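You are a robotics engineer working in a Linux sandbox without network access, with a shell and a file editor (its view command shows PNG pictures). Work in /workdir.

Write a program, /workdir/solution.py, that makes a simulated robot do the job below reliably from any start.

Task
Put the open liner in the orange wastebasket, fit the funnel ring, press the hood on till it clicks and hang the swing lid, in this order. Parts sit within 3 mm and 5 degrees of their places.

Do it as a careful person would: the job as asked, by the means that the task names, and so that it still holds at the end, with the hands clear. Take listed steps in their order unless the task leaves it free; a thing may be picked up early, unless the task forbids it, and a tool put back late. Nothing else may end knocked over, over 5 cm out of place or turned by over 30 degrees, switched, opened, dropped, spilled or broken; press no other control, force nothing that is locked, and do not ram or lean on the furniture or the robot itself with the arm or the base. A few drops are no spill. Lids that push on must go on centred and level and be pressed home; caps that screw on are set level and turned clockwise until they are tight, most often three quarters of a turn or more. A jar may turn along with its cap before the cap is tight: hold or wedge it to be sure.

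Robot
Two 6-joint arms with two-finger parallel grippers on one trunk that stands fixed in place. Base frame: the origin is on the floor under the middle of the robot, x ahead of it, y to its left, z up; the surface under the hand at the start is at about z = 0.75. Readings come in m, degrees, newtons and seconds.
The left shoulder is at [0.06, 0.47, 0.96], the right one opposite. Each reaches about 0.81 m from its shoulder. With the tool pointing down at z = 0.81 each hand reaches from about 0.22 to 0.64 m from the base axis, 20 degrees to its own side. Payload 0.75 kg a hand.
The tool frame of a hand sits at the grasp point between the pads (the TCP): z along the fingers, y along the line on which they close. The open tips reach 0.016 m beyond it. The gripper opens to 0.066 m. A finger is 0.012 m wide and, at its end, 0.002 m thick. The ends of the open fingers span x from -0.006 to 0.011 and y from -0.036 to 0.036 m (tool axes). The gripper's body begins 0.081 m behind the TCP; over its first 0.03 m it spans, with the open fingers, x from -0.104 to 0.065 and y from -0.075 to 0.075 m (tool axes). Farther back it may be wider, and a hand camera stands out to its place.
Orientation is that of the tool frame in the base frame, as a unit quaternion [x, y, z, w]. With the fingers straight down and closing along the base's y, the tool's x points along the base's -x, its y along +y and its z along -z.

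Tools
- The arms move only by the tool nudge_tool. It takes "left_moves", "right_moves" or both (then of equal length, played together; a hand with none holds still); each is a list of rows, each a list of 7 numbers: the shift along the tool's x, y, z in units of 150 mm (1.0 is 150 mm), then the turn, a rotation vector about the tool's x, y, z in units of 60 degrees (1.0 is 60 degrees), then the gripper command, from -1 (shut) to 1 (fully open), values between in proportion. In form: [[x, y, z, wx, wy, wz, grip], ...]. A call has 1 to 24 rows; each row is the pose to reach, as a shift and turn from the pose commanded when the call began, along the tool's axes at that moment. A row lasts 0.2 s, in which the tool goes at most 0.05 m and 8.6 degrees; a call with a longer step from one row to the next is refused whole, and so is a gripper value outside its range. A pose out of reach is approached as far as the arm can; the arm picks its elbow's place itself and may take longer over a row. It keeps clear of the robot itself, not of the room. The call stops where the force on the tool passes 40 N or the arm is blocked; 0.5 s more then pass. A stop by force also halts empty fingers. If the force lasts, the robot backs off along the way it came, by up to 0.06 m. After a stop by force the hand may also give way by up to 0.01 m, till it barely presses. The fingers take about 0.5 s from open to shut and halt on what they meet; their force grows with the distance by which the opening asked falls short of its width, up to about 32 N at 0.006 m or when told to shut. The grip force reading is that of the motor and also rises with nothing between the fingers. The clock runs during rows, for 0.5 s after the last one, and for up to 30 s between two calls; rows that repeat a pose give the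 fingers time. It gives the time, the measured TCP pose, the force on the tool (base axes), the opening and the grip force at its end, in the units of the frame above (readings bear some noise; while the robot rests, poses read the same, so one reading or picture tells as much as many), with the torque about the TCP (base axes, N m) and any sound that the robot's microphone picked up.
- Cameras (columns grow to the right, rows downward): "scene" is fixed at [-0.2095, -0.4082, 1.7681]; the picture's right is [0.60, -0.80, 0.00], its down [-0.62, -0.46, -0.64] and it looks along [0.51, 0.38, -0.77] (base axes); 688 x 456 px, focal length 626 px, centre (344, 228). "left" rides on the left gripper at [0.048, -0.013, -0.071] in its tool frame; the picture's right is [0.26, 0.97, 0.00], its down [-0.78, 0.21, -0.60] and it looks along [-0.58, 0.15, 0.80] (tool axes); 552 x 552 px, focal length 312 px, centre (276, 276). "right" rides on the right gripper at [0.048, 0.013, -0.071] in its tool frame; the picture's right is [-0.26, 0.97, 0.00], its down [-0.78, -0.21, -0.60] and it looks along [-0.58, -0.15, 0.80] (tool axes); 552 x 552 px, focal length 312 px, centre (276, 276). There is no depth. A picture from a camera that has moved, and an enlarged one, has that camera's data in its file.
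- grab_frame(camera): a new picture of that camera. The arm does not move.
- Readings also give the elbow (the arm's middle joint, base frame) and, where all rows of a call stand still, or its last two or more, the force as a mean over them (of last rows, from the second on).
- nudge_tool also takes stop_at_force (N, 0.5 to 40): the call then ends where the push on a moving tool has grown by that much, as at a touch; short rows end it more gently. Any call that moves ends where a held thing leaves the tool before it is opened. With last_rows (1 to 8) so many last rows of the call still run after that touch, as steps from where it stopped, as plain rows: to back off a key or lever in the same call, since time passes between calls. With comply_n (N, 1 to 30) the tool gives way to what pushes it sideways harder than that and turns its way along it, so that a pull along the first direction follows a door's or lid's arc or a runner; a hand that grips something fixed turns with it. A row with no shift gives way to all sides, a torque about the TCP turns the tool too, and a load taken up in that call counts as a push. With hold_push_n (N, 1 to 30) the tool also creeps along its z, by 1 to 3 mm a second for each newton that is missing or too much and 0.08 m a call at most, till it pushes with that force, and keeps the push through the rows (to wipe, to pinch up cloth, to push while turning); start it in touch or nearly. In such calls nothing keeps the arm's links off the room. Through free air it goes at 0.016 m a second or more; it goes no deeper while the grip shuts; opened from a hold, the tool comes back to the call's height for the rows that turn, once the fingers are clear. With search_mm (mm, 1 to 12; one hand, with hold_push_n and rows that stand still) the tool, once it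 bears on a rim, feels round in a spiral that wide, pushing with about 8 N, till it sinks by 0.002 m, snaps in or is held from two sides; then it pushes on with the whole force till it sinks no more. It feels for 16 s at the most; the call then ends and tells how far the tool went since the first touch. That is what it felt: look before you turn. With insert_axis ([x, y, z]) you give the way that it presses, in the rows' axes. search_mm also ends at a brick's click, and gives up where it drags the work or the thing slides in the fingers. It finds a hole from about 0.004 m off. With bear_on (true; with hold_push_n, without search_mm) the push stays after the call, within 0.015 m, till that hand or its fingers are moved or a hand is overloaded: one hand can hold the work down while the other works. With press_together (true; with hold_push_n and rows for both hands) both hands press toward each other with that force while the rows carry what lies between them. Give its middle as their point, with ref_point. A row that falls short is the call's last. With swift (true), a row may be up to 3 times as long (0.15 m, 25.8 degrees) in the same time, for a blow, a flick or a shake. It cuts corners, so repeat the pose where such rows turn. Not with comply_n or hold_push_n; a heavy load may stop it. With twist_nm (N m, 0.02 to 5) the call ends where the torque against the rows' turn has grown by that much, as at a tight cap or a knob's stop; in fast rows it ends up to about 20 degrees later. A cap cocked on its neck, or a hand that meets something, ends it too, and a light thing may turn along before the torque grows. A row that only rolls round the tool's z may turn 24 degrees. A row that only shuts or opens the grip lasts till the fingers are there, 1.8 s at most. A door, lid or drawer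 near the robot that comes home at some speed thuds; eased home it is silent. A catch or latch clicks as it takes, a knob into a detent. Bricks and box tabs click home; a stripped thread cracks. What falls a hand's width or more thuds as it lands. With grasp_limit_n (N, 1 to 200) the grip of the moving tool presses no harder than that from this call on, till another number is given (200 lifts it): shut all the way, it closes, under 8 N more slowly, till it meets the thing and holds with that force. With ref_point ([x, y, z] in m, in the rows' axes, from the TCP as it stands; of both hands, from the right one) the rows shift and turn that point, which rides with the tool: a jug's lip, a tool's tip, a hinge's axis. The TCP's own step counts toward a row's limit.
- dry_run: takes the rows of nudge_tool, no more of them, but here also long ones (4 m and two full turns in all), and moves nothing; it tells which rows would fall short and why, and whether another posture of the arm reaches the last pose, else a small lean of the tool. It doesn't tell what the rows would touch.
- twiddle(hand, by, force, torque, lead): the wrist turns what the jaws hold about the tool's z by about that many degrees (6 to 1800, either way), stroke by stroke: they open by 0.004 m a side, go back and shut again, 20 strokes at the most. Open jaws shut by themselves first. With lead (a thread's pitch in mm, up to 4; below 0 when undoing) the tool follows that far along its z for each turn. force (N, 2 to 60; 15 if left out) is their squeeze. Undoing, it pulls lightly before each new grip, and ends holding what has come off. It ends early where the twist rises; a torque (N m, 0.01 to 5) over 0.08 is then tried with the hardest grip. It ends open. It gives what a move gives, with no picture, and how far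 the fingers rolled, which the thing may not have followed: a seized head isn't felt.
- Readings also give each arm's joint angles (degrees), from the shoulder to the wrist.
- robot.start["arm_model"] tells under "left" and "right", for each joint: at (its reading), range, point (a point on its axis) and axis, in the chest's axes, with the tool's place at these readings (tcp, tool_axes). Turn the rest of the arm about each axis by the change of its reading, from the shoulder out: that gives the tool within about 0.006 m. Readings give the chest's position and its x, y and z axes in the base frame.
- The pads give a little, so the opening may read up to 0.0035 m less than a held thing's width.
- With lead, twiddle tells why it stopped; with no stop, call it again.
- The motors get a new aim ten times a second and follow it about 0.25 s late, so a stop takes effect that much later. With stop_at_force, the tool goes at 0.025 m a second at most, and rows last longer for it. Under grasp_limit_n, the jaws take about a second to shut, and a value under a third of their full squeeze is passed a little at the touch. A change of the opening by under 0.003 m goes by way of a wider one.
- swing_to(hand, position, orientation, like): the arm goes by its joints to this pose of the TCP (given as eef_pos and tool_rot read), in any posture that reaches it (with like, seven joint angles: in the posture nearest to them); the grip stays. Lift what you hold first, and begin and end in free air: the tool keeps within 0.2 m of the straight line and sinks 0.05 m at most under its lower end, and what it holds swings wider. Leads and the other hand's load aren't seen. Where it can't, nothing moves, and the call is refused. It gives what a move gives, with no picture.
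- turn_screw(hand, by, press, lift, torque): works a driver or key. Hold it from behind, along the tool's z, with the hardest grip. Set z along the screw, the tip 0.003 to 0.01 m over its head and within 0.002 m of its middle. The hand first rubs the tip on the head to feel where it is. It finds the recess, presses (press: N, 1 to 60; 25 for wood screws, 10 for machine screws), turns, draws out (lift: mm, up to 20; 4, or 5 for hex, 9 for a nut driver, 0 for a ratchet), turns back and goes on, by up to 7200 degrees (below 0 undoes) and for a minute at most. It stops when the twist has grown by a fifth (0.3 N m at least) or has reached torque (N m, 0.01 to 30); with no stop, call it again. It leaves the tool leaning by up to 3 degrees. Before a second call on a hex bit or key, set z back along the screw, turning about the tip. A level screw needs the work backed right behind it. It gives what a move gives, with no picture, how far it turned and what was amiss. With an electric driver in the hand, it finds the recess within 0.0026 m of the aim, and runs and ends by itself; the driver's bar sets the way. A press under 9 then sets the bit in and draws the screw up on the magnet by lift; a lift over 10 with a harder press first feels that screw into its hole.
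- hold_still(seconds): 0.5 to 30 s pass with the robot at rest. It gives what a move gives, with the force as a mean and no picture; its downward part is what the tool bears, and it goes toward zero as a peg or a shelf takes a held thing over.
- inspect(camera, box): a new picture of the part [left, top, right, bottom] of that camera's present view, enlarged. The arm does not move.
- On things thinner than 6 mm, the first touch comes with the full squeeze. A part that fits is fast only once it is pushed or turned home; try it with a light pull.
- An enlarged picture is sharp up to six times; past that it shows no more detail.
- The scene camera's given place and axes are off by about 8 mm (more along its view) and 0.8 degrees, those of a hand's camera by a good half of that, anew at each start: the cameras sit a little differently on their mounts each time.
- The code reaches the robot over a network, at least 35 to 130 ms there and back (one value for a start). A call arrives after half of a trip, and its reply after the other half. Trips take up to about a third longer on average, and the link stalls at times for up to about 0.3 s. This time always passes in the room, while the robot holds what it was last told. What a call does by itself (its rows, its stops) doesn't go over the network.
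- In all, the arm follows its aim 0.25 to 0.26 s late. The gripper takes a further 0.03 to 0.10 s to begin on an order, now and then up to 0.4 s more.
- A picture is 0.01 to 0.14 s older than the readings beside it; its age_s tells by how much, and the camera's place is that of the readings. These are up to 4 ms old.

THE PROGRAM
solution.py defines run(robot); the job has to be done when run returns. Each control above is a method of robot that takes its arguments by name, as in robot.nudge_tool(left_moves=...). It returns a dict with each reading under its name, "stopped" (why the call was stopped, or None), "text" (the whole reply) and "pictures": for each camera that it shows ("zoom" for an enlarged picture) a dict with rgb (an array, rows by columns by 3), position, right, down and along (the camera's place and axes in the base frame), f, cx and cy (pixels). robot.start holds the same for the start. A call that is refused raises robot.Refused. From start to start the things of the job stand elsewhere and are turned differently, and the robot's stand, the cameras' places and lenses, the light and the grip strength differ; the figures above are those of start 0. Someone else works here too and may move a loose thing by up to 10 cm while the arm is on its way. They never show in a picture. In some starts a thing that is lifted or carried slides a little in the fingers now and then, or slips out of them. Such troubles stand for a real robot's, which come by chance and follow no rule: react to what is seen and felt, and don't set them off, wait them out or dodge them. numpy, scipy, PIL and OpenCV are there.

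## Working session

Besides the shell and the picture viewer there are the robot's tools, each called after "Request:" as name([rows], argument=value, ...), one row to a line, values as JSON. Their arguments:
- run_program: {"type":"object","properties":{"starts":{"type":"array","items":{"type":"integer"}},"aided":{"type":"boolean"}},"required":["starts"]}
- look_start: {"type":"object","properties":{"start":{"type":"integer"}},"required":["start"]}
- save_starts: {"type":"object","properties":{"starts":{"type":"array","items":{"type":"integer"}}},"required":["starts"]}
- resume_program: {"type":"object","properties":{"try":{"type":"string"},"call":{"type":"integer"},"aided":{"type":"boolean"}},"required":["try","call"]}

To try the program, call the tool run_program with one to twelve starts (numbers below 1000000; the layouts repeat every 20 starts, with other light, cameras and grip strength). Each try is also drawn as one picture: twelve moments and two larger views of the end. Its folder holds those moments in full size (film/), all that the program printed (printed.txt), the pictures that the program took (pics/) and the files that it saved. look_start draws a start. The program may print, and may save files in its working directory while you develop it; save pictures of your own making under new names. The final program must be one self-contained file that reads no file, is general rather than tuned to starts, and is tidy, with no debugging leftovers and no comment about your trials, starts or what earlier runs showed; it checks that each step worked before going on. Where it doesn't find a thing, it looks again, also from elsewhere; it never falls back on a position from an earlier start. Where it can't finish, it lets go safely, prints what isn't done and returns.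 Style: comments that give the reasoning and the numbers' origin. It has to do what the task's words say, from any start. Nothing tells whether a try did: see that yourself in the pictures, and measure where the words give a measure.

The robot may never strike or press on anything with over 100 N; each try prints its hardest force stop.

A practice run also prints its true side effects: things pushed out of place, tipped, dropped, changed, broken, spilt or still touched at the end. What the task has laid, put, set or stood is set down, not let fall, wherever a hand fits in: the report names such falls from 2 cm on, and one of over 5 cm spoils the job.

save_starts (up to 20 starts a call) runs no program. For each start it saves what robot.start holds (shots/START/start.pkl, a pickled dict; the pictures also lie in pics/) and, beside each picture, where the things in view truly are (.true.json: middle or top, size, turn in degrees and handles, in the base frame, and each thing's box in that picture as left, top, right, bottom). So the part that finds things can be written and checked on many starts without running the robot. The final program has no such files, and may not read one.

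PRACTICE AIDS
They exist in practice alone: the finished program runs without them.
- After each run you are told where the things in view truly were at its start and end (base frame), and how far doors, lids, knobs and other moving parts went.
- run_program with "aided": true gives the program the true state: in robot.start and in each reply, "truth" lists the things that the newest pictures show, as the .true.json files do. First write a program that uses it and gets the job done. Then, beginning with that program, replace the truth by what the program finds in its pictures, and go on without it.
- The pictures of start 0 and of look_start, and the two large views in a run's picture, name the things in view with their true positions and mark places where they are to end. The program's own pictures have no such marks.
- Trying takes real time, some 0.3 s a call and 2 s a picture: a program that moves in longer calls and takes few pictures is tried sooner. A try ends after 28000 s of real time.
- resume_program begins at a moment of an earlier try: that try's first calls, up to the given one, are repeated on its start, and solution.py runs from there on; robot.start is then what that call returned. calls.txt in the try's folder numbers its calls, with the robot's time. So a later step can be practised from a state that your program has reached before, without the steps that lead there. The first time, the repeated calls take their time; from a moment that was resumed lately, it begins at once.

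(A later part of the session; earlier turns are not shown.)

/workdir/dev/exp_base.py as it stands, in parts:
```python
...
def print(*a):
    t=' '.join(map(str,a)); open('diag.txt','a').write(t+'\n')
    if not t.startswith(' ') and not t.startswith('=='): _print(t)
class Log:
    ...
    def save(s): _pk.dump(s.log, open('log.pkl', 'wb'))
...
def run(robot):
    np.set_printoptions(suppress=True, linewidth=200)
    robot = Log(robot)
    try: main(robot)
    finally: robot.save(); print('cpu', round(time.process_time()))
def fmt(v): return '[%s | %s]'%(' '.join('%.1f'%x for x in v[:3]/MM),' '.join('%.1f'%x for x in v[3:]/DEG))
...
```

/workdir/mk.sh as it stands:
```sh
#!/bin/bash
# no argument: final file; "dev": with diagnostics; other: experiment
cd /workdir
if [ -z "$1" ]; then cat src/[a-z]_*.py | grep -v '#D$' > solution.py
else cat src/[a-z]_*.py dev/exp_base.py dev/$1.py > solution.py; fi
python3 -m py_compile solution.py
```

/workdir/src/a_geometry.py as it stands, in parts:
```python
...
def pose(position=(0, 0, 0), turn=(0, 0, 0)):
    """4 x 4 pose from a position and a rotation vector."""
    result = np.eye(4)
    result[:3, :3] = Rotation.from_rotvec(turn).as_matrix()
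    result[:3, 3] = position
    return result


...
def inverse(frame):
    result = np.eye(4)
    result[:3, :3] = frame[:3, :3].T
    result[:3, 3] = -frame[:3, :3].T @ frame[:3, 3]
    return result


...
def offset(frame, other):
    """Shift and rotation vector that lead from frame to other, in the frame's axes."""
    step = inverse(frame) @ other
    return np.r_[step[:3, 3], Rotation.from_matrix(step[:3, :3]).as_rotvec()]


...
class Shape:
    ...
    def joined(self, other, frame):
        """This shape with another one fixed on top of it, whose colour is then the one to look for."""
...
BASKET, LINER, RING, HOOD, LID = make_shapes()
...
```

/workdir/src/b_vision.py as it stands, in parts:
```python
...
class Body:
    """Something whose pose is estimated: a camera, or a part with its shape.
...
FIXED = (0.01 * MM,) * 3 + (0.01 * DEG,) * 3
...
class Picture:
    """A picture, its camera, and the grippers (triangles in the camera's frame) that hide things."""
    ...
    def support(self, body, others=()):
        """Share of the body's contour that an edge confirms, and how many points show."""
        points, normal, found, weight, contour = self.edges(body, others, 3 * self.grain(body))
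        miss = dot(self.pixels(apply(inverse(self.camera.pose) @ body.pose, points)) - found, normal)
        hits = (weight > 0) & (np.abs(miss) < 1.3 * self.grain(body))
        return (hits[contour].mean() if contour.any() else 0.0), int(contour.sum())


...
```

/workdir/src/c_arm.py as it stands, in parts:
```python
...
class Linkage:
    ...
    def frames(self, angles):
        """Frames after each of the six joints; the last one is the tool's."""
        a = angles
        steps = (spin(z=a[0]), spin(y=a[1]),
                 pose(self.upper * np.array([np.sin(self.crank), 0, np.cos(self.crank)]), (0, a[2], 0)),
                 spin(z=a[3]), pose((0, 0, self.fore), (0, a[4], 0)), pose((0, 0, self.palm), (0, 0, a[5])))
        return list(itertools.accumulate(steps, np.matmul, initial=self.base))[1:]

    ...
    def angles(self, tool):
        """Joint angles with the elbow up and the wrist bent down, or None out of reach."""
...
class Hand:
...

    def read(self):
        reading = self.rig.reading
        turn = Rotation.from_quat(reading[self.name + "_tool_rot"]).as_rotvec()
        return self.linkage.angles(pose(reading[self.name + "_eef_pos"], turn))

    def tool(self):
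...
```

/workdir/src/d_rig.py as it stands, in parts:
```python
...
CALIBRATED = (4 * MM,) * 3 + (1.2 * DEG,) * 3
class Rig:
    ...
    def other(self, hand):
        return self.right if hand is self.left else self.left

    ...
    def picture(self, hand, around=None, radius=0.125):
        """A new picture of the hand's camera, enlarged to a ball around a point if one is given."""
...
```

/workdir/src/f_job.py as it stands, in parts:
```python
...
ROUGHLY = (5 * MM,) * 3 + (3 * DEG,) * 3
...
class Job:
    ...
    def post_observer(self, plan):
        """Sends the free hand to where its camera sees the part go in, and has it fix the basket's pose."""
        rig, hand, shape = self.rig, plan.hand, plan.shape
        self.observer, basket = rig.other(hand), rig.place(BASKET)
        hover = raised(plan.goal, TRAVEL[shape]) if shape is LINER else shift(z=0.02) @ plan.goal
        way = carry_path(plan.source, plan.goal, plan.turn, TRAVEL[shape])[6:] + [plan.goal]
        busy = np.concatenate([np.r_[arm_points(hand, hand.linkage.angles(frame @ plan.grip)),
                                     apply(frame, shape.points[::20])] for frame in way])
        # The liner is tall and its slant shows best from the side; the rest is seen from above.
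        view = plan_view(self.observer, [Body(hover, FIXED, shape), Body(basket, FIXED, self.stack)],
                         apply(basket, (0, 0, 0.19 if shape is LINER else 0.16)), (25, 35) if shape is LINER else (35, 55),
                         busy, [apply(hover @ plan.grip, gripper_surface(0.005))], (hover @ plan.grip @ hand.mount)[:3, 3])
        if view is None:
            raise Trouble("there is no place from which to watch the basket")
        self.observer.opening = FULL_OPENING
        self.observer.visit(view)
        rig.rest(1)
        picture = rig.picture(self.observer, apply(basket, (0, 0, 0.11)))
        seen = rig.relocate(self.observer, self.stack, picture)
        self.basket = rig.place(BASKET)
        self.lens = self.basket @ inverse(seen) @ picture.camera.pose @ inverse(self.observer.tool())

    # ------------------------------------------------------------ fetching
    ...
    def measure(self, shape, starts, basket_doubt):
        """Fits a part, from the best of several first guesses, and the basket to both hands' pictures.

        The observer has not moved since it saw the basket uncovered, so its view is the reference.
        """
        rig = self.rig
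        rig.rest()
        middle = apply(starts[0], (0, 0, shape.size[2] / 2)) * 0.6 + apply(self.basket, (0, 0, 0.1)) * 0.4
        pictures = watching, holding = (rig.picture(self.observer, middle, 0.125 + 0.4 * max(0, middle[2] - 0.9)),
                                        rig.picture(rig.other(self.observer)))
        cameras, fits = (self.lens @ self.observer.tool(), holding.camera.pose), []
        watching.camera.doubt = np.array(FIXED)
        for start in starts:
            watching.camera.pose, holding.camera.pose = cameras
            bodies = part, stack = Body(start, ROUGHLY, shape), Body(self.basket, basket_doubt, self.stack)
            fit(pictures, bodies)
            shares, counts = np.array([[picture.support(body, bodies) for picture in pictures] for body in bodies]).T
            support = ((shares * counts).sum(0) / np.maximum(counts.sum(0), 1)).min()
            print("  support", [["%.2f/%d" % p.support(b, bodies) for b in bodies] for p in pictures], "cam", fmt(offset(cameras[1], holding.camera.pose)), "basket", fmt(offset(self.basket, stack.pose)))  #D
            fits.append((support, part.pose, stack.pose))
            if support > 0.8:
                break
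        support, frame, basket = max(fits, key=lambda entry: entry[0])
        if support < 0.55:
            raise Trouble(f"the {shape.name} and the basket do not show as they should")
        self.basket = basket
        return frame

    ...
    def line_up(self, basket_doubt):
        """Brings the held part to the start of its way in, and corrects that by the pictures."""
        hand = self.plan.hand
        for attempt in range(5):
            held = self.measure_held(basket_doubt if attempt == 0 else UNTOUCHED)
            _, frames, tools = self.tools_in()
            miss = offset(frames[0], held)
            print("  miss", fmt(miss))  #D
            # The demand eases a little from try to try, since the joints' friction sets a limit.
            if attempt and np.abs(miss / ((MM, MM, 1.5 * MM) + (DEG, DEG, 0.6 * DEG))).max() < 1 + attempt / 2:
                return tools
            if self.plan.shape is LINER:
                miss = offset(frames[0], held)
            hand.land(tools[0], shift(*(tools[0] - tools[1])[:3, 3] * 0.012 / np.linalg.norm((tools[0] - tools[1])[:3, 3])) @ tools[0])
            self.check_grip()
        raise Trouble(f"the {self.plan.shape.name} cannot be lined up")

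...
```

```bash
cd /workdir; for s in 0 7 9; do echo "--- $s"; tail -n +8 runs/016_start$s/diag.txt | cut -c1-220| tail -22; done; echo; cat runs/016_start1/diag.txt | cut -c1-200
```

```text
--- 0
== liner ['l 45,46/0 l 8 t  -4 c1'] 48.1
  relocate 0.91/269 [-4.6 0.2 -0.0 | -0.0 -0.0 -0.1]
  seen right wastebasket 2 [-1.2 -0.0 -2.2 | -0.1 -0.3 -0.0]
  relocate 1.00/71 [-3.0 0.9 0.0 | 0.0 -0.0 -1.0]
  seen left liner 0 [-0.0 2.0 3.3 | 0.5 -0.4 -0.6]
  confirm 1.00/59 [-0.4 0.2 0.8 | 0.0 -0.2 -0.0]
  confirm 1.00/26 [0.5 0.7 -0.5 | 0.0 0.1 0.1]
  landed [1.0 -1.2 -0.9 | 0.3 -0.2 0.1]
  width 0.0012 31.9
  support [['0.91/272', '0.46/184'], ['1.00/27', '0.00/0']] cam [0.4 4.0 -0.8 | -0.5 -0.6 -0.6] basket [0.1 -0.6 0.1 | 0.1 0.0 0.1]
  support [['0.87/271', '0.46/184'], ['1.00/27', '0.00/0']] cam [-0.4 3.8 -0.6 | -0.7 -0.5 -0.5] basket [0.1 -0.6 0.1 | 0.1 0.0 0.1]
  support [['0.46/271', '0.46/182'], ['1.00/23', '0.00/0']] cam [0.6 0.0 -2.2 | 0.8 -1.0 -0.1] basket [0.1 -0.6 0.1 | 0.1 0.0 0.1]
  support [['0.81/269', '0.45/185'], ['0.88/26', '0.00/0']] cam [-0.0 2.5 0.3 | -0.5 -2.3 -1.4] basket [0.1 -0.6 0.1 | 0.1 0.0 0.1]
  support [['0.24/270', '0.44/190'], ['0.93/60', '0.00/0']] cam [-0.1 0.3 0.6 | -0.6 0.3 0.2] basket [0.1 -0.6 0.1 | 0.1 0.0 0.1]
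  support [['0.91/272', '0.46/184'], ['1.00/27', '0.00/0']] cam [0.3 4.0 -0.8 | -0.5 -0.6 -0.6] basket [0.1 -0.6 0.1 | 0.1 0.0 0.1]
  support [['0.88/271', '0.46/184'], ['1.00/27', '0.00/0']] cam [-0.7 3.7 -0.5 | -0.8 -0.5 -0.4] basket [0.1 -0.6 0.1 | 0.1 0.0 0.1]
  support [['0.55/273', '0.45/180'], ['0.77/26', '0.00/0']] cam [1.3 0.1 0.1 | -0.1 1.5 1.1] basket [0.1 -0.5 0.1 | 0.1 0.0 0.1]
  support [['0.65/271', '0.49/176'], ['0.88/24', '0.00/0']] cam [9.8 -6.0 -0.4 | 1.2 2.1 2.2] basket [0.1 -0.6 0.1 | 0.1 0.0 0.1]
  support [['0.33/283', '0.44/193'], ['0.76/33', '0.00/0']] cam [0.9 -1.2 -2.9 | 0.8 -0.4 0.6] basket [0.1 -0.6 0.1 | 0.1 0.0 0.1]
  support [['0.35/219', '0.47/178'], ['0.65/17', '0.00/0']] cam [9.0 -6.7 -2.3 | 2.6 1.8 1.8] basket [0.1 -0.6 0.1 | 0.1 0.0 0.1]
TROUBLE the liner and the basket do not show as they should
cpu 30
--- 7
  relocate 0.82/280 [-1.2 0.6 -0.0 | -0.0 -0.0 -0.3]
  relocate 0.76/281 [-0.4 -4.9 -0.0 | -0.0 -0.0 0.4]
  seen right wastebasket 5 [1.7 -0.5 0.5 | -0.6 -1.0 -0.2]
  relocate 1.00/133 [-2.9 -0.8 0.0 | -0.0 -0.0 0.2]
  seen left liner 2 [-0.0 -0.6 4.7 | -0.4 -0.5 -0.0]
  confirm 0.97/78 [0.4 0.8 0.3 | 0.2 0.1 -0.2]
  confirm 1.00/55 [0.1 0.5 -0.1 | 0.1 0.0 0.0]
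  landed [1.0 -0.2 0.5 | 0.2 0.0 0.6]
  width 0.0015 25.2
  support [['0.86/233', '0.15/195'], ['0.48/25', '0.00/0']] cam [-3.2 4.0 1.0 | -0.6 -0.4 -0.1] basket [0.1 -1.1 0.0 | 0.1 0.0 -0.1]
  support [['0.55/184', '0.16/187'], ['0.38/29', '0.00/0']] cam [1.4 -2.0 -0.6 | 0.3 0.1 0.2] basket [0.1 -1.1 0.0 | 0.1 0.0 -0.1]
  support [['0.88/233', '0.15/196'], ['0.52/25', '0.00/0']] cam [-2.9 4.5 1.1 | -0.7 -0.4 -0.1] basket [0.1 -1.1 0.0 | 0.1 0.0 -0.1]
  support [['0.74/190', '0.16/184'], ['0.39/28', '0.00/0']] cam [0.4 -0.6 -0.1 | 0.1 0.1 0.1] basket [0.2 -0.8 0.0 | 0.0 0.0 -0.1]
  support [['0.71/192', '0.15/183'], ['0.37/27', '0.00/0']] cam [0.0 0.2 0.0 | -0.1 -0.0 0.1] basket [0.2 -0.6 0.0 | 0.0 0.0 -0.1]
  support [['0.87/233', '0.15/196'], ['0.48/25', '0.00/0']] cam [-3.2 4.1 1.1 | -0.6 -0.4 -0.1] basket [0.2 -1.1 0.0 | 0.1 0.0 -0.1]
  support [['0.69/185', '0.16/185'], ['0.32/28', '0.00/0']] cam [0.8 -1.6 -0.4 | 0.2 0.1 0.2] basket [0.1 -1.1 0.0 | 0.1 0.0 -0.1]
  support [['0.87/233', '0.15/196'], ['0.44/25', '0.00/0']] cam [-2.2 4.6 1.1 | -0.7 -0.3 0.0] basket [0.2 -1.1 0.0 | 0.1 0.0 -0.1]
  support [['0.48/289', '0.26/183'], ['0.39/36', '0.00/0']] cam [0.1 1.8 -0.0 | -0.3 -0.0 -0.0] basket [-0.0 -1.5 0.0 | 0.1 0.0 -0.1]
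  support [['0.75/232', '0.15/197'], ['0.40/25', '0.00/0']] cam [-2.5 4.8 1.2 | -0.7 -0.4 -0.1] basket [0.1 -1.1 0.0 | 0.1 0.0 -0.1]
  support [['0.67/203', '0.12/181'], ['0.39/28', '0.00/0']] cam [1.9 -0.6 -0.3 | 0.3 0.2 0.2] basket [0.2 -0.7 0.0 | 0.0 0.0 -0.1]
TROUBLE the liner and the basket do not show as they should
cpu 31
--- 9
  relocate 0.98/269 [-2.7 7.8 -0.0 | -0.0 0.0 -0.7]
  seen right wastebasket 1 [-1.7 1.7 -0.4 | -0.5 -0.0 -0.4]
  relocate 1.00/172 [-2.2 11.0 -0.0 | -0.0 -0.0 0.4]
  seen left liner 2 [0.3 -5.9 -0.9 | -3.5 -0.4 0.2]
  confirm 0.51/135 [-1.7 1.7 2.1 | 1.2 0.0 0.2]
  confirm 0.96/135 [-3.6 8.2 4.1 | 4.0 1.5 0.1]
  confirm 0.97/107 [-1.0 0.4 -0.1 | 0.3 -0.1 -0.2]
  landed [0.5 -0.7 -1.0 | -0.3 -0.6 -0.4]
  width 0.0016 32.9
  support [['0.70/263', '0.39/187'], ['0.67/84', '0.91/44']] cam [3.0 1.1 -1.1 | 0.4 -0.2 0.7] basket [-1.3 0.1 0.0 | -0.0 -0.1 -0.1]
  support [['0.67/264', '0.37/187'], ['0.65/85', '0.88/43']] cam [2.7 1.0 -0.7 | 0.3 -0.2 0.7] basket [-1.3 0.0 0.0 | -0.0 -0.1 -0.1]
  support [['0.48/243', '0.37/193'], ['0.79/89', '0.90/41']] cam [2.6 3.6 -3.9 | 0.8 0.1 0.4] basket [-1.3 0.0 0.0 | 0.0 -0.1 -0.1]
  support [['0.66/263', '0.39/186'], ['0.58/89', '0.32/41']] cam [4.1 2.6 2.2 | -0.7 -0.4 -0.1] basket [-1.3 0.0 0.0 | 0.0 -0.1 -0.1]
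  support [['0.46/276', '0.32/173'], ['0.55/92', '0.00/0']] cam [-3.3 0.4 0.6 | -0.3 -1.2 -1.3] basket [-1.3 -0.1 0.0 | 0.0 -0.1 -0.1]
  support [['0.69/263', '0.39/187'], ['0.67/85', '0.93/44']] cam [2.8 1.1 -0.7 | 0.4 -0.2 0.8] basket [-1.3 0.1 0.0 | -0.0 -0.1 -0.1]
  support [['0.67/264', '0.38/187'], ['0.65/85', '0.88/43']] cam [2.4 1.2 -0.3 | 0.4 -0.1 0.8] basket [-1.3 0.0 0.0 | -0.0 -0.1 -0.1]
  support [['0.70/264', '0.41/185'], ['0.64/105', '0.81/42']] cam [0.6 3.8 -0.9 | 0.1 -0.0 0.7] basket [-1.3 -0.2 0.0 | 0.0 -0.1 -0.1]
  support [['0.58/274', '0.38/190'], ['0.61/76', '0.95/42']] cam [2.5 -1.1 3.0 | 0.2 -0.2 0.7] basket [-1.3 0.1 0.0 | -0.0 -0.1 -0.1]
  support [['0.36/272', '0.20/179'], ['0.74/72', '0.95/40']] cam [2.2 1.0 0.4 | 0.1 -0.1 0.5] basket [-1.0 -0.0 0.0 | 0.0 -0.1 0.0]
  support [['0.41/282', '0.36/205'], ['0.86/22', '0.93/40']] cam [1.8 -1.3 2.2 | 0.1 0.1 0.4] basket [-1.3 -0.0 0.0 | 0.0 -0.1 -0.1]
TROUBLE the liner and the basket do not show as they should
cpu 34

  seen left swing lid 0 [0.0 0.0 -0.1 | -0.0 0.1 -0.0]
  seen left wastebasket 1 [0.0 0.0 -4.7 | 0.1 0.6 -0.0]
  seen left liner 2 [0.0 0.0 -0.4 | 0.4 0.5 -0.0]
  seen left swing lid 0 [0.3 0.3 0.6 | -0.4 0.1 -0.1]
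  seen left wastebasket 3 [0.0 0.0 1.4 | 0.2 0.4 0.0]
  seen left liner 4 [-0.0 -0.0 -1.5 | -0.6 -0.7 0.0]
  seen right funnel ring 5 [-0.0 -0.0 -0.0 | -0.1 0.0 -0.0]
  seen right hood 6 [0.0 0.0 2.2 | -0.7 -0.4 -0.0]
  seen right wastebasket 3 [-0.2 -0.0 -2.2 | 0.2 0.3 -0.2]
  seen right funnel ring 5 [-0.3 -0.1 0.8 | -0.2 0.1 0.0]
  seen right hood 6 [-0.2 0.0 0.2 | 0.6 0.8 -0.1]
  seen right wastebasket 3 [0.4 1.1 -2.7 | 0.4 0.7 -0.1]
  seen right funnel ring 5 [0.0 -0.1 1.7 | 0.1 -0.1 0.1]
== liner ['l 45,46/0 l 8 t -59 c2'] 47.5
  relocate 0.87/316 [-0.5 -2.2 -0.0 | 0.0 -0.0 -0.0]
  seen right wastebasket 3 [1.0 0.5 0.0 | 0.3 -0.4 -0.1]
  relocate 0.39/218 [-9.1 -5.6 0.0 | 0.0 -0.0 2.5]
  relocate 0.60/253 [15.6 -4.5 -0.0 | 0.0 0.0 2.3]
  relocate 0.60/256 [-11.5 -5.7 0.0 | 0.0 -0.0 2.3]
  relocate 0.61/253 [15.2 -4.4 -0.0 | 0.0 -0.0 2.3]
  relocate 0.42/217 [-8.3 -5.6 0.0 | 0.0 -0.0 2.5]
TROUBLE the liner is not where it was
  seen left liner 7 [-0.0 -0.0 -1.1 | -0.4 -0.2 -0.0]
  seen left wastebasket 3 [-5.1 0.1 -3.2 | -0.2 0.1 -0.2]
== liner ['l 45,46/0 l 8 t  30 c2'] 90.9
  relocate 0.89/318 [-1.2 -2.2 -0.0 | 0.0 -0.0 -0.1]
  seen right wastebasket 3 [1.3 0.4 0.3 | 0.3 -0.4 -0.1]
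  relocate 0.95/256 [2.7 -4.7 0.0 | 0.0 -0.0 0.7]
  seen left liner 7 [2.7 4.4 3.4 | 2.5 -0.5 0.4]
  confirm 0.81/246 [1.2 1.5 0.9 | 0.2 -0.1 -0.1]
  confirm 0.90/223 [-0.7 -3.3 3.2 | 0.0 -0.1 -0.1]
  confirm 0.92/224 [-0.5 -1.5 0.4 | -0.2 -0.1 0.0]
  landed [-0.7 0.8 -0.7 | -0.2 0.3 0.3]
  width 0.0016 32.8
  support [['0.88/281', '0.72/212'], ['0.74/126', '0.82/217']] cam [2.6 0.8 7.2 | 0.5 -0.4 0.5] basket [-1.2 -2.5 -0.1 | 0.2 -0.1 -0.0]
  support [['0.90/280', '0.72/212'], ['0.75/127', '0.82/217']] cam [2.8 0.8 7.0 | 0.5 -0.4 0.4] basket [-1.2 -2.5 -0.1 | 0.2 -0.1 -0.0]
  support [['0.85/280', '0.73/212'], ['0.71/126', '0.82/217']] cam [2.5 0.8 7.3 | 0.5 -0.4 0.5] basket [-1.3 -2.5 -0.1 | 0.2 -0.1 -0.1]
  support [['0.66/283', '0.71/215'], ['0.51/138', '0.77/201']] cam [0.4 5.0 4.9 | 0.7 0.1 -0.3] basket [-1.3 -2.5 -0.1 | 0.2 -0.1 -0.1]
  support [['0.47/283', '0.69/201'], ['0.55/141', '0.88/179']] cam [2.4 4.6 0.6 | 0.3 -0.5 0.9] basket [-1.3 -2.4 -0.1 | 0.1 -0.1 -0.0]
  support [['0.87/280', '0.72/212'], ['0.73/126', '0.81/217']] cam [2.7 0.6 7.2 | 0.5 -0.4 0.5] basket [-1.2 -2.5 -0.1 | 0.2 -0.1 -0.1]
  support [['0.88/280', '0.72/212'], ['0.75/127', '0.82/217']] cam [2.9 0.6 7.1 | 0.5 -0.4 0.4] basket [-1.1 -2.5 -0.1 | 0.2 -0.1 -0.0]
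  support [['0.80/281', '0.73/211'], ['0.68/128', '0.82/217']] cam [2.3 0.9 7.5 | 0.5 -0.3 0.5] basket [-1.4 -2.5 -0.1 | 0.2 -0.1 -0.1]
  support [['0.64/282', '0.71/215'], ['0.59/147', '0.76/190']] cam [12.1 6.2 5.7 | 1.2 -2.1 -0.9] basket [-1.4 -2.5 -0.1 | 0.2 -0.1 -0.1]
  support [['0.50/222', '0.71/201'], ['0.77/111', '0.74/233']] cam [0.7 0.7 7.6 | 0.5 -0.1 0.7] basket [-1.3 -2.5 -0.1 | 0.2 -0.1 -0.1]
  support [['0.66/284', '0.71/216'], ['0.45/139', '0.86/177']] cam [2.8 3.1 1.3 | 0.2 -0.6 1.1] basket [-1.2 -2.5 -0.1 | 0.2 -0.1 -0.1]
  in hand [5.0 -5.3 -12.7 | -3.3 1.5 -0.4] at [2.5 -9.9 163.8 | -2.9 1.3 -0.1] 0.0016
   TRUE liner [ -1.1   5.6 150. ] yaw  tilt  0 1.052 basket [0.398, 0.026, 0.825] 124.0
  miss [2.5 -9.9 0.8 | -2.9 1.3 -0.1]
  support [['0.90/280', '0.65/217'], ['0.77/128', '0.80/216']] cam [0.4 0.1 9.0 | 0.4 -0.1 0.9] basket [-1.1 -0.4 -0.2 | 0.0 -0.1 -0.0]
  support [['0.64/283', '0.68/220'], ['0.54/141', '0.82/189']] cam [1.3 3.2 5.1 | 0.4 -0.4 1.1] basket [-1.3 -0.4 -0.1 | 0.0 -0.1 -0.0]
  support [['0.90/280', '0.67/217'], ['0.73/128', '0.79/217']] cam [0.3 0.3 9.1 | 0.4 -0.1 0.9] basket [-1.2 -0.4 -0.2 | 0.0 -0.1 -0.0]
  support [['0.60/283', '0.65/220'], ['0.48/140', '0.64/180']] cam [3.0 4.6 4.2 | 0.6 -0.8 0.2] basket [-1.2 -0.5 -0.2 | 0.0 -0.1 -0.0]
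  support [['0.36/289', '0.63/211'], ['0.45/146', '0.84/182']] cam [1.5 3.9 1.6 | 0.2 -0.5 1.3] basket [-1.1 -0.5 -0.2 | 0.0 -0.1 0.0]
  support [['0.91/280', '0.63/217'], ['0.74/129', '0.79/216']] cam [0.5 -0.0 8.9 | 0.4 -0.1 0.9] basket [-1.0 -0.5 -0.2 | 0.0 -0.1 -0.0]
  support [['0.65/283', '0.68/220'], ['0.53/141', '0.83/186']] cam [1.5 3.2 4.8 | 0.4 -0.4 1.1] basket [-1.3 -0.4 -0.1 | 0.0 -0.1 -0.0]
  support [['0.89/281', '0.66/217'], ['0.72/130', '0.77/217']] cam [0.2 0.3 9.0 | 0.4 -0.1 1.0] basket [-1.2 -0.4 -0.1 | 0.0 -0.1 -0.0]
  support [['0.67/282', '0.67/221'], ['0.55/141', '0.81/184']] cam [1.5 3.0 4.6 | 0.3 -0.4 1.1] basket [-1.2 -0.5 -0.1 | 0.0 -0.1 -0.0]
  support [['0.43/289', '0.65/200'], ['0.27/60', '0.68/245']] cam [0.1 1.7 7.1 | 0.4 -0.1 1.0] basket [-1.1 -0.5 -0.1 | 0.0 -0.1 0.0]
  support [['0.62/286', '0.62/220'], ['0.43/134', '0.57/172']] cam [1.7 6.0 5.0 | 1.5 -1.0 2.5] basket [-0.9 -0.5 -0.2 | 0.0 -0.1 -0.0]
  in hand [7.1 -7.1 -14.3 | -3.3 1.3 -1.8] at [1.4 -3.3 161.5 | 0.0 -0.4 -1.6] 0.0016
   TRUE liner [  0.8   3.  149. ] yaw  tilt  0 1.049 basket [0.398, 0.026, 0.825] 124.0
  miss [1.4 -3.3 -1.5 | 0.0 -0.4 -1.6]
  support [['0.78/279', '0.65/216'], ['0.80/128', '0.81/216']] cam [0.5 1.5 10.0 | 0.5 0.0 0.8] basket [-1.0 -0.4 -0.1 | 0.0 -0.1 0.0]
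  support [['0.61/282', '0.68/219'], ['0.54/141', '0.84/195']] cam [1.3 5.3 6.3 | 0.5 -0.1 0.8] basket [-1.2 -0.4 -0.1 | 0.0 -0.1 0.0]
  support [['0.72/279', '0.66/216'], ['0.80/127', '0.80/216']] cam [0.4 1.7 10.2 | 0.5 0.0 0.8] basket [-1.1 -0.4 -0.1 | 0.0 -0.1 0.0]
  support [['0.59/282', '0.64/219'], ['0.46/141', '0.73/179']] cam [3.3 5.5 4.2 | 0.5 -0.7 0.1] basket [-1.0 -0.4 -0.1 | 0.0 -0.1 0.0]
  support [['0.36/289', '0.63/208'], ['0.49/146', '0.74/87']] cam [2.3 -2.9 -1.2 | 1.1 0.0 2.0] basket [-1.3 -0.4 -0.1 | 0.0 -0.1 0.0]
  support [['0.84/279', '0.65/215'], ['0.78/129', '0.80/216']] cam [0.6 1.2 10.0 | 0.4 0.0 0.8] basket [-0.9 -0.4 -0.1 | 0.0 -0.1 0.0]
  support [['0.62/282', '0.67/219'], ['0.54/140', '0.84/191']] cam [1.3 5.2 6.3 | 0.5 -0.1 0.8] basket [-1.2 -0.4 -0.1 | 0.0 -0.1 0.0]
  support [['0.85/279', '0.69/215'], ['0.73/129', '0.80/216']] cam [0.3 1.6 10.3 | 0.5 0.0 0.9] basket [-1.2 -0.4 -0.1 | 0.0 -0.1 0.0]
  support [['0.61/282', '0.67/219'], ['0.53/139', '0.83/180']] cam [1.4 4.9 6.1 | 0.5 -0.2 0.9] basket [-1.1 -0.4 -0.1 | 0.0 -0.1 0.0]
  support [['0.49/222', '0.67/205'], ['0.42/72', '0.69/242']] cam [0.5 3.6 8.1 | 0.5 -0.0 0.9] basket [-1.2 -0.4 -0.1 | 0.0 -0.1 0.0]
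  support [['0.58/285', '0.65/219'], ['0.46/134', '0.78/165']] cam [3.7 2.9 0.9 | -0.2 -0.6 1.1] basket [-0.9 -0.4 -0.1 | 0.0 -0.1 0.0]
  in hand [8.5 -6.2 -14.4 | -3.2 1.2 -1.3] at [-1.0 -0.4 162.4 | -0.0 -0.2 0.4] 0.0016
   TRUE liner [  2.2  -0.3 150. ] yaw  tilt  0 1.05 basket [0.398, 0.026, 0.825] 124.0
  miss [-1.0 -0.4 -0.6 | -0.0 -0.2 0.4]
  support [['0.83/154', '0.69/294'], ['0.48/46', '0.82/147']] cam [-3.7 0.1 3.3 | 0.3 -0.4 0.6] basket [-1.6 -0.2 -0.2 | -0.1 -0.1 0.0]
  support [['0.65/153', '0.69/294'], ['0.52/79', '0.78/127']] cam [-2.9 0.4 3.4 | 0.3 -0.6 0.5] basket [-1.6 -0.2 -0.2 | -0.1 -0.1 0.0]
  support [['0.73/160', '0.69/294'], ['0.45/44', '0.82/147']] cam [-4.2 -0.1 3.6 | 0.3 -0.3 0.6] basket [-1.7 -0.2 -0.2 | -0.1 -0.1 0.0]
  support [['0.61/190', '0.65/255'], ['0.63/105', '0.76/130']] cam [-0.6 -1.0 8.0 | 0.4 -0.1 1.0] basket [-1.5 -0.2 -0.2 | -0.1 -0.2 0.0]
  support [['0.44/167', '0.61/206'], ['0.26/124', '0.85/65']] cam [-0.1 2.6 2.5 | 1.2 -1.9 -0.2] basket [-1.6 -0.1 -0.2 | -0.1 -0.1 0.1]
  support [['0.77/168', '0.70/292'], ['0.72/54', '0.83/147']] cam [-4.2 -0.1 3.9 | 0.3 -0.3 0.5] basket [-1.6 -0.2 -0.2 | -0.1 -0.1 0.0]
  support [['0.71/153', '0.69/294'], ['0.58/79', '0.78/134']] cam [-2.5 0.5 3.2 | 0.4 -0.7 0.4] basket [-1.6 -0.2 -0.2 | -0.1 -0.2 0.0]
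  support [['0.67/201', '0.72/282'], ['0.53/55', '0.82/147']] cam [-5.0 -0.2 3.6 | 0.3 -0.2 0.7] basket [-1.7 -0.2 -0.2 | -0.1 -0.1 0.0]
  support [['0.65/189', '0.68/274'], ['0.62/96', '0.74/129']] cam [-0.8 -1.1 8.4 | 0.4 0.0 1.1] basket [-1.5 -0.2 -0.2 | -0.1 -0.2 0.0]
  support [['0.46/209', '0.73/270'], ['0.45/87', '0.82/148']] cam [-5.5 -0.4 3.2 | 0.2 -0.1 0.8] basket [-1.6 -0.2 -0.2 | -0.1 -0.1 0.0]
  support [['0.62/105', '0.70/291'], ['0.25/99', '0.57/97']] cam [-5.5 -1.7 3.4 | -1.4 3.0 2.0] basket [-1.6 -0.2 -0.2 | -0.1 -0.1 0.0]
  in hand [13.3 -2.4 -12.0 | -2.9 -1.0 -2.2] at [4.9 1.4 31.0 | 0.2 -2.6 -1.2] 0.0016
   TRUE liner [ 4.2  0.8 16. ] yaw  tilt  0 0.916 basket [0.398, 0.026, 0.825] 124.0
  support [['0.71/158', '0.74/316'], ['0.91/64', '0.75/91']] cam [-3.7 -0.8 4.0 | 0.2 -1.1 0.0] basket [-1.7 -0.1 -0.2 | -0.5 0.4 0.7]
  support [['0.68/158', '0.74/307'], ['0.81/54', '0.88/110']] cam [4.4 -1.9 11.7 | 0.0 -0.6 1.3] basket [-1.6 -0.1 -0.3 | -0.5 0.4 0.7]
  support [['0.73/143', '0.71/285'], ['0.78/41', '0.71/123']] cam [-3.8 -0.4 2.4 | 0.1 -1.0 0.1] basket [-0.6 -0.2 -0.2 | -0.5 0.1 0.7]
  support [['0.70/146', '0.74/307'], ['0.74/58', '0.87/125']] cam [4.2 -1.7 12.7 | 0.4 -0.5 1.4] basket [-1.6 -0.1 -0.3 | -0.4 0.4 0.7]
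  support [['0.38/187', '0.76/240'], ['0.43/115', '0.89/46']] cam [-10.5 1.5 -1.4 | 2.3 -2.9 -0.3] basket [-1.8 0.7 -0.3 | -0.2 0.4 1.0]
  support [['0.63/127', '0.76/316'], ['0.70/10', '0.72/123']] cam [-3.5 -0.9 2.8 | -0.1 -1.1 -0.0] basket [-1.7 -0.1 -0.3 | -0.5 0.4 0.7]
  support [['0.84/152', '0.75/307'], ['0.68/62', '0.91/131']] cam [3.6 -2.1 14.2 | 0.4 -0.2 1.0] basket [-1.6 -0.1 -0.3 | -0.4 0.4 0.7]
  support [['0.66/189', '0.71/281'], ['0.80/30', '0.71/123']] cam [-3.5 -0.3 2.7 | 0.2 -1.1 -0.0] basket [-0.5 -0.2 -0.2 | -0.5 0.1 0.7]
  support [['0.69/138', '0.76/316'], ['0.77/43', '0.68/77']] cam [-2.9 -0.8 4.5 | 0.5 -1.4 0.2] basket [-1.6 -0.2 -0.3 | -0.5 0.4 0.7]
  support [['0.54/197', '0.71/276'], ['0.81/37', '0.72/123']] cam [-3.4 -0.3 2.4 | 0.2 -1.1 0.0] basket [-0.4 -0.2 -0.2 | -0.5 0.0 0.7]
  support [['0.73/82', '0.75/316'], ['0.28/86', '0.65/60']] cam [-2.4 0.0 0.4 | -0.3 -1.3 -0.2] basket [-1.7 -0.1 -0.3 | -0.5 0.4 0.7]
  in hand [7.5 -12.9 -11.7 | -5.5 0.6 -2.8] at [-8.6 -8.4 3.3 | -2.9 2.1 -0.9] 0.0016
   TRUE liner [  3.9   2.1 -10. ] yaw  tilt  0 0.89 basket [0.396, 0.026, 0.825] 125.0
  went in [-8.6 -8.4 -0.7 | -2.9 2.1 -0.9] highest 3.8 [0.8, 2.1, 3.0]
  support [['0.86/159', '0.73/330'], ['0.55/82', '0.84/211']] cam [2.2 3.1 7.7 | -0.2 -0.3 1.2] basket [-0.1 0.1 -0.3 | 0.4 0.0 0.2]
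  sits [6.3 6.5 -0.0 | 1.2 -1.0 -2.9]
   TRUE liner [  5.1   3.8 -13. ] yaw  tilt  0 0.886 basket [0.397, 0.026, 0.825] 125.0
== funnel ring ['r 20,52/30 l 8 t -54 c9'] 209.5
  relocate 0.81/509 [6.0 6.0 0.0 | -0.0 -0.0 1.3]
  relocate 0.81/509 [6.1 6.0 0.0 | -0.0 -0.0 1.2]
  relocate 0.81/509 [5.9 5.9 0.0 | -0.0 -0.0 1.3]
  relocate 0.81/509 [6.1 6.1 0.0 | -0.0 -0.0 1.2]
  relocate 0.42/514 [5.7 -4.5 0.0 | -0.0 -0.0 0.5]
  seen left wastebasket 3 [2.3 0.7 6.5 | -0.7 0.2 1.0]
  relocate 0.98/317 [-0.9 -2.8 -0.0 | 0.0 -0.0 -0.4]
  seen right funnel ring 5 [0.1 -1.2 -0.5 | -0.1 -0.1 -0.2]
  confirm 0.96/241 [0.2 -0.2 0.4 | 0.1 -0.0 0.0]
  confirm 0.87/196 [0.2 -0.2 0.2 | -0.1 -0.1 -0.1]
  landed [0.5 -0.7 0.1 | 0.2 0.1 0.3]
  width 0.0072 33.0
  support [['0.78/425', '0.85/300'], ['0.68/158', '0.86/212']] cam [5.6 -2.2 -8.2 | -0.5 -1.2 -0.2] basket [1.8 1.9 0.0 | -0.0 0.1 -0.2]
  support [['0.79/425', '0.84/300'], ['0.71/157', '0.85/214']] cam [5.7 -2.3 -8.1 | -0.5 -1.2 -0.3] basket [1.7 1.9 0.0 | -0.0 0.1 -0.3]
  support [['0.52/421', '0.79/270'], ['0.15/153', '0.82/215']] cam [-1.1 -4.2 -4.0 | -0.9 -0.0 1.0] basket [1.7 2.1 0.1 | -0.0 0.1 -0.2]
  support [['0.72/426', '0.86/300'], ['0.42/153', '0.68/200']] cam [4.2 -0.6 -6.1 | 0.3 -1.2 0.4] basket [1.8 1.9 0.0 | -0.1 0.1 -0.2]
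  support [['0.25/427', '0.71/382'], ['0.17/184', '0.79/270']] cam [-0.7 -3.7 -5.2 | -0.9 0.1 1.0] basket [1.8 1.9 0.0 | -0.0 0.1 -0.2]
  support [['0.79/425', '0.85/300'], ['0.69/158', '0.60/197']] cam [5.9 -2.2 -8.2 | -0.5 -1.2 -0.3] basket [1.8 1.9 0.0 | -0.0 0.1 -0.2]
  support [['0.77/425', '0.85/301'], ['0.78/157', '0.61/192']] cam [6.4 -3.0 -8.2 | -0.8 -1.2 -1.0] basket [1.8 1.8 0.0 | -0.1 0.1 -0.3]
  support [['0.19/429', '0.70/282'], ['0.51/174', '0.75/170']] cam [3.3 1.4 -13.8 | -1.0 0.3 1.0] basket [1.8 2.1 0.1 | -0.1 0.1 -0.2]
  support [['0.80/425', '0.86/300'], ['0.69/158', '0.85/213']] cam [5.9 -2.1 -8.4 | -0.4 -1.1 -0.3] basket [1.8 1.9 0.0 | -0.0 0.1 -0.3]
  support [['0.05/427', '0.56/394'], ['0.36/188', '0.46/273']] cam [1.8 -0.6 -9.5 | -0.5 -0.2 1.2] basket [1.7 2.0 0.0 | -0.0 0.1 -0.2]
  support [['0.14/428', '0.76/243'], ['0.49/194', '0.56/252']] cam [6.1 -0.1 -9.2 | -0.2 -1.1 -0.0] basket [1.5 2.0 0.1 | -0.0 0.1 -0.2]
  in hand [-6.2 -17.2 -23.6 | -30.6 1.2 0.3] at [-6.1 -5.6 44.9 | -31.2 0.6 0.6] 0.005
   TRUE funnel ring [  5.6   1.  104. ] yaw 0.0 tilt 31 0  basket [0.397, 0.026, 0.825] 125.0
  miss [-6.1 -4.4 -2.3 | -0.0 0.4 0.7]
  support [['0.79/431', '0.61/277'], ['0.82/157', '0.39/95']] cam [1.2 -1.5 -7.3 | -0.3 -0.1 -0.2] basket [0.9 2.0 0.1 | -0.0 0.0 -0.1]
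  support [['0.78/431', '0.66/276'], ['0.33/163', '0.60/122']] cam [-4.9 1.5 -1.9 | -0.3 0.9 1.9] basket [0.9 2.1 0.1 | -0.0 0.0 0.0]
  support [['0.81/431', '0.61/277'], ['0.69/156', '0.66/97']] cam [2.6 -1.2 -8.7 | -0.5 -0.5 -0.5] basket [0.9 2.0 0.1 | -0.0 0.0 -0.1]
  support [['0.49/417', '0.46/364'], ['0.25/171', '0.28/184']] cam [1.1 -3.8 -10.6 | -2.1 1.9 -1.6] basket [1.0 0.1 0.0 | 0.0 -0.0 -0.1]
  support [['0.27/412', '0.39/413'], ['0.18/123', '0.68/184']] cam [-3.7 -2.1 1.4 | -0.3 0.5 1.7] basket [1.0 0.0 0.0 | 0.0 0.0 -0.1]
  support [['0.79/431', '0.61/277'], ['0.82/157', '0.37/95']] cam [1.3 -1.6 -7.5 | -0.3 -0.2 -0.2] basket [0.9 1.9 0.1 | -0.0 0.0 -0.1]
  support [['0.78/431', '0.65/276'], ['0.42/163', '0.61/125']] cam [-5.7 -0.7 -4.5 | -0.1 0.8 1.9] basket [0.9 2.1 0.1 | -0.0 0.0 0.0]
  support [['0.73/431', '0.64/277'], ['0.53/163', '0.70/118']] cam [-5.2 0.0 -3.8 | 0.4 0.5 2.0] basket [0.9 2.1 0.1 | -0.1 0.0 0.0]
  support [['0.80/431', '0.59/277'], ['0.77/156', '0.54/95']] cam [2.9 -1.6 -8.4 | -0.5 -0.6 -0.5] basket [0.9 1.9 0.1 | -0.0 0.0 -0.1]
  support [['0.09/429', '0.49/352'], ['0.35/200', '0.56/158']] cam [-1.0 3.2 -6.2 | -0.6 0.7 1.2] basket [0.9 2.0 0.1 | -0.0 0.0 -0.0]
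  support [['0.16/431', '0.56/237'], ['0.39/171', '0.49/100']] cam [1.5 2.3 -2.6 | 0.0 -0.0 -0.8] basket [0.6 2.0 0.1 | -0.1 0.0 -0.2]
  in hand [-6.5 -19.1 -22.9 | -31.8 0.8 -0.1] at [0.9 -0.5 43.9 | -32.7 -0.4 -0.9] 0.005
   TRUE funnel ring [ -1.5  -3.9 103. ] yaw 0.0 tilt 31 0  basket [0.397, 0.026, 0.825] 125.0
  miss [0.9 1.0 -2.1 | -0.1 -0.1 -0.9]
  support [['0.77/431', '0.65/270'], ['0.78/156', '0.59/103']] cam [2.8 -2.0 -8.8 | -0.7 -0.8 -0.5] basket [0.5 0.7 0.1 | 0.0 -0.0 -0.0]
  support [['0.80/431', '0.65/270'], ['0.36/164', '0.53/139']] cam [-5.1 0.6 -4.5 | -0.3 0.8 1.7] basket [0.5 0.7 0.1 | 0.0 -0.0 0.0]
  support [['0.77/431', '0.65/270'], ['0.75/158', '0.72/107']] cam [2.5 -2.7 -9.4 | -1.1 -0.7 -0.4] basket [0.6 0.7 0.1 | 0.0 -0.0 -0.0]
  support [['0.27/426', '0.41/417'], ['0.19/146', '0.69/193']] cam [-5.3 -5.8 -0.7 | -0.2 0.0 1.2] basket [0.7 -0.4 -0.1 | 0.2 -0.1 0.0]
  support [['0.24/415', '0.33/406'], ['0.20/116', '0.65/161']] cam [-3.0 -1.8 3.2 | -0.5 -0.2 1.0] basket [0.7 -0.2 -0.1 | 0.1 -0.1 -0.1]
  support [['0.77/431', '0.64/270'], ['0.85/157', '0.48/103']] cam [0.9 -1.6 -7.8 | -0.3 -0.3 -0.2] basket [0.5 0.7 0.1 | 0.1 -0.0 -0.1]
  support [['0.80/431', '0.65/270'], ['0.43/165', '0.56/143']] cam [-5.7 -1.1 -5.9 | -0.4 0.8 1.7] basket [0.5 0.7 0.1 | 0.0 -0.1 0.0]
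  support [['0.81/431', '0.65/271'], ['0.43/164', '0.55/143']] cam [-5.8 -1.0 -5.9 | -0.4 0.8 1.7] basket [0.5 0.7 0.1 | 0.0 -0.1 0.1]
  support [['0.78/431', '0.65/270'], ['0.75/156', '0.64/103']] cam [3.0 -2.0 -9.0 | -0.7 -0.8 -0.5] basket [0.5 0.6 0.1 | 0.0 -0.0 -0.0]
  support [['0.08/427', '0.52/358'], ['0.24/213', '0.57/148']] cam [-2.0 2.6 -4.3 | -0.6 0.5 1.2] basket [0.5 0.7 0.1 | 0.0 -0.0 0.0]
  support [['0.18/430', '0.57/234'], ['0.36/173', '0.55/111']] cam [2.2 3.1 -3.9 | -0.3 -0.2 -0.8] basket [0.4 0.7 0.1 | -0.0 -0.0 -0.0]
  in hand [-6.4 -19.8 -23.7 | -30.4 0.8 0.3] at [0.3 -0.9 45.9 | -31.1 -0.1 0.4] 0.005
   TRUE funnel ring [ -0.1  -3.6 105. ] yaw 0.0 tilt 31 0  basket [0.397, 0.026, 0.825] 125.0
  miss [0.3 -0.9 1.1 | -0.0 -0.2 0.3]
  support [['0.87/431', '0.87/186'], ['0.79/158', '0.66/114']] cam [3.5 -3.0 -9.5 | -1.1 -1.2 -1.3] basket [1.0 -0.9 0.1 | 0.2 -0.4 -0.1]
  support [['0.87/431', '0.88/186'], ['0.80/158', '0.66/114']] cam [3.4 -3.1 -9.3 | -1.2 -1.2 -1.3] basket [1.0 -0.9 0.1 | 0.2 -0.4 -0.1]
  support [['0.89/431', '0.90/186'], ['0.74/158', '0.64/117']] cam [8.0 -5.8 -9.7 | -1.8 -2.0 -1.6] basket [1.1 -0.9 0.0 | -0.0 -0.3 0.2]
  in hand [-7.1 -2.8 -2.7 | -6.4 0.4 0.6] at [1.3 0.1 10.2 | -6.4 -0.7 -0.2] 0.0068
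   TRUE funnel ring [-1.4 -0.2 72. ] yaw 0.0 tilt 6 0  basket [0.397, 0.026, 0.825] 125.0
  went in [1.3 1.8 4.2 | 0.1 -0.7 -0.2] highest 5.1 [5.7, 8.5, 0.9]
  support [['0.82/450', '0.87/173'], ['0.95/269', '0.73/110']] cam [1.6 -2.2 -10.0 | -0.6 -0.6 0.3] basket [0.3 0.2 0.0 | 0.1 -0.0 0.1]
  sits [0.2 0.0 3.6 | -0.0 0.6 -0.6]
   TRUE funnel ring [ 0.  0. 65.] yaw 0.0 tilt 0 0  basket [0.396, 0.026, 0.825] 125.0
== hood ['r 61,0/0 l16 t 133 c2'] 302.6
  relocate 0.66/543 [-0.3 2.1 0.0 | 0.0 -0.0 0.9]
  relocate 0.61/530 [15.4 4.4 -0.0 | 0.0 0.0 1.3]
  relocate 0.65/544 [-0.5 2.1 0.0 | 0.0 -0.0 0.8]
  relocate 0.66/543 [-0.3 2.3 0.0 | 0.0 -0.0 0.8]
  relocate 0.77/542 [0.8 4.1 0.0 | -0.0 -0.0 1.2]
  seen left wastebasket 3 [0.5 2.4 5.4 | -0.2 -0.0 0.9]
  relocate 0.74/400 [-0.1 1.0 0.0 | -0.0 -0.0 0.1]
  relocate 0.74/400 [-0.0 1.0 0.0 | -0.0 -0.0 0.1]
  relocate 0.74/400 [-0.2 1.0 0.0 | -0.0 -0.0 0.1]
  relocate 0.74/400 [-0.1 1.1 0.0 | -0.0 -0.0 0.1]
  relocate 0.74/400 [-0.1 0.9 0.0 | -0.0 -0.0 0.1]
  seen right hood 6 [-0.5 0.5 2.5 | -0.1 0.1 0.0]
  confirm 0.83/264 [0.1 0.3 -0.4 | -0.3 0.1 -0.1]
  confirm 0.88/202 [-0.0 0.3 -0.2 | -0.2 -0.2 -0.1]
  landed [-0.4 -1.0 -0.6 | 0.2 0.1 0.1]
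  width 0.0044 32.6
  support [['0.84/481', '0.46/260'], ['0.40/124', '0.51/184']] cam [-5.4 3.2 -5.0 | -0.8 2.1 0.9] basket [-1.7 -2.9 0.6 | 0.3 -0.1 0.2]
  support [['0.44/483', '0.45/233'], ['0.55/161', '0.37/159']] cam [-2.5 -2.0 -10.8 | -2.3 2.5 0.0] basket [-1.8 -3.5 0.5 | 0.3 -0.1 0.0]
  support [['0.41/475', '0.41/289'], ['0.35/124', '0.25/193']] cam [1.1 -11.5 -13.0 | -5.5 1.7 0.1] basket [-1.5 -4.2 0.4 | 0.4 -0.2 0.2]
  support [['0.41/485', '0.07/265'], ['0.39/174', '0.65/143']] cam [-0.8 2.2 -5.7 | 0.7 0.1 1.1] basket [-1.2 -2.0 0.3 | 0.2 -0.0 -0.1]
  support [['0.24/365', '0.33/420'], ['0.24/187', '0.48/111']] cam [-5.5 -1.3 8.8 | -1.5 0.3 0.5] basket [-1.9 -0.9 0.4 | 0.1 -0.1 0.1]
  support [['0.84/481', '0.45/260'], ['0.42/125', '0.51/184']] cam [-5.4 3.4 -5.0 | -0.8 2.1 1.0] basket [-1.7 -3.0 0.6 | 0.3 -0.1 0.2]
  support [['0.37/485', '0.11/233'], ['0.43/173', '0.36/136']] cam [-7.1 1.5 -10.4 | -2.0 3.3 1.1] basket [-1.0 -3.2 0.3 | 0.3 -0.0 -0.1]
  support [['0.84/481', '0.46/260'], ['0.36/125', '0.54/184']] cam [-5.5 3.9 -5.1 | -0.8 2.1 1.2] basket [-1.7 -2.8 0.6 | 0.3 -0.1 0.1]
  support [['0.83/481', '0.47/260'], ['0.34/125', '0.54/184']] cam [-5.4 3.8 -4.9 | -0.8 2.1 1.1] basket [-1.7 -3.0 0.6 | 0.3 -0.1 0.1]
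  support [['0.23/475', '0.46/209'], ['0.56/171', '0.69/108']] cam [2.3 2.7 -0.9 | -0.2 -0.9 1.6] basket [-1.8 -0.1 0.4 | 0.0 -0.1 0.0]
  support [['0.30/479', '0.45/266'], ['0.61/115', '0.76/184']] cam [0.4 7.0 -0.7 | -0.6 0.4 1.6] basket [-1.8 -0.7 0.4 | 0.1 -0.1 -0.0]
TROUBLE the hood and the basket do not show as they should
cpu 123
```

```bash
cd /workdir; python3 - <<'E'
import re
p='src/f_job.py'; s=open(p).read()
s=s.replace('''        self.lens = self.basket @ inverse(seen) @ picture.camera.pose @ inverse(self.observer.tool())
''','''        self.lens = self.basket @ inverse(seen) @ picture.camera.pose @ inverse(self.observer.as_read())
''')
s=s.replace("(self.lens @ self.observer.tool(), holding.camera.pose)","(self.lens @ self.observer.as_read(), holding.camera.pose)")
s=s.replace('''            print("  support", [["%.2f/%d" % p.support(b, bodies) for b in bodies] for p in pictures], "cam", fmt(offset(cameras[1], holding.camera.pose)), "basket", fmt(offset(self.basket, stack.pose)))  #D
            fits.append((support, part.pose, stack.pose))
''','''            fits.append((support, part.pose, stack.pose))
            notes = (notes if len(fits) > 1 else []) + [(support, len(fits), " ".join("%.2f/%d" % p.support(b, bodies) for p in pictures for b in bodies), "cam", fmt(offset(cameras[1], holding.camera.pose)), "basket", fmt(offset(self.basket, stack.pose)))]  #D
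''')
s=s.replace('''        if support < 0.55:
''','''        print("  fit %d of" % len(fits), *max(notes)[1:]); keep(self, shape, pictures, cameras, starts, basket_doubt, frame, basket)  #D
        if support < 0.55:
''')
s=s.replace('''            if self.plan.shape is LINER:
                miss = offset(frames[0], held)
''','')
open(p,'w').write(s)
p='src/c_arm.py'; s=open(p).read()
s=s.replace('''    def read(self):
        reading = self.rig.reading
        turn = Rotation.from_quat(reading[self.name + "_tool_rot"]).as_rotvec()
        return self.linkage.angles(pose(reading[self.name + "_eef_pos"], turn))
''','''    def as_read(self):
        reading = self.rig.reading
        return pose(reading[self.name + "_eef_pos"], Rotation.from_quat(reading[self.name + "_tool_rot"]).as_rotvec())

    def read(self):
        return self.linkage.angles(self.as_read())
''')
open(p,'w').write(s)
p='dev/exp_base.py'; s=open(p).read()
s=s.replace("    finally: robot.save();","    finally: robot.save(); _pk.dump(KEPT, open('meas.pkl','wb'));")
s+='''KEPT=[]
def keep(job,shape,pictures,cameras,starts,doubt,frame,basket):
    KEPT.append(dict(shape=shape.name,pics=[(dict(rgb=p.rgb,f=p.focal,cx=p.centre[0]+.5,cy=p.centre[1]+.5),c,p.screens,p.camera.pose) for p,c in zip(pictures,cameras)],
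        starts=starts,doubt=doubt,prior=job.basket,frame=frame,basket=basket,fitted={s.name:f for s,f in job.fitted.items()},truth=job.rig.reading.get('truth'),call=len(job.rig.robot.log),
        tool=job.rig.other(job.observer).tool(),held=job.plan is not None))
'''
open(p,'w').write(s)
E
cat >> dev/lib.py <<'E'
SH={s.name:s for s in (BASKET,LINER,RING,HOOD,LID)}
def meas(run):
    return pickle.load(open(glob.glob(f'/workdir/runs/{run}/meas.pkl')[0],'rb'))
def scene(m,final=True):
    """pictures and bodies of a kept measurement"""
    pics=[Picture(d,Body(c1 if final else c0,FIXED if k==0 else CALIBRATED),sc) for k,(d,c0,sc,c1) in enumerate(m['pics'])]
    stack=BASKET
    for n,f in m['fitted'].items(): stack=stack.joined(SH[n],f)
    return pics,(Body(m['frame'],ROUGHLY,SH[m['shape']]),Body(m['basket'] if final else m['prior'],m['doubt'],stack))
E
./mk.sh dev
```

```text
(no output)
```

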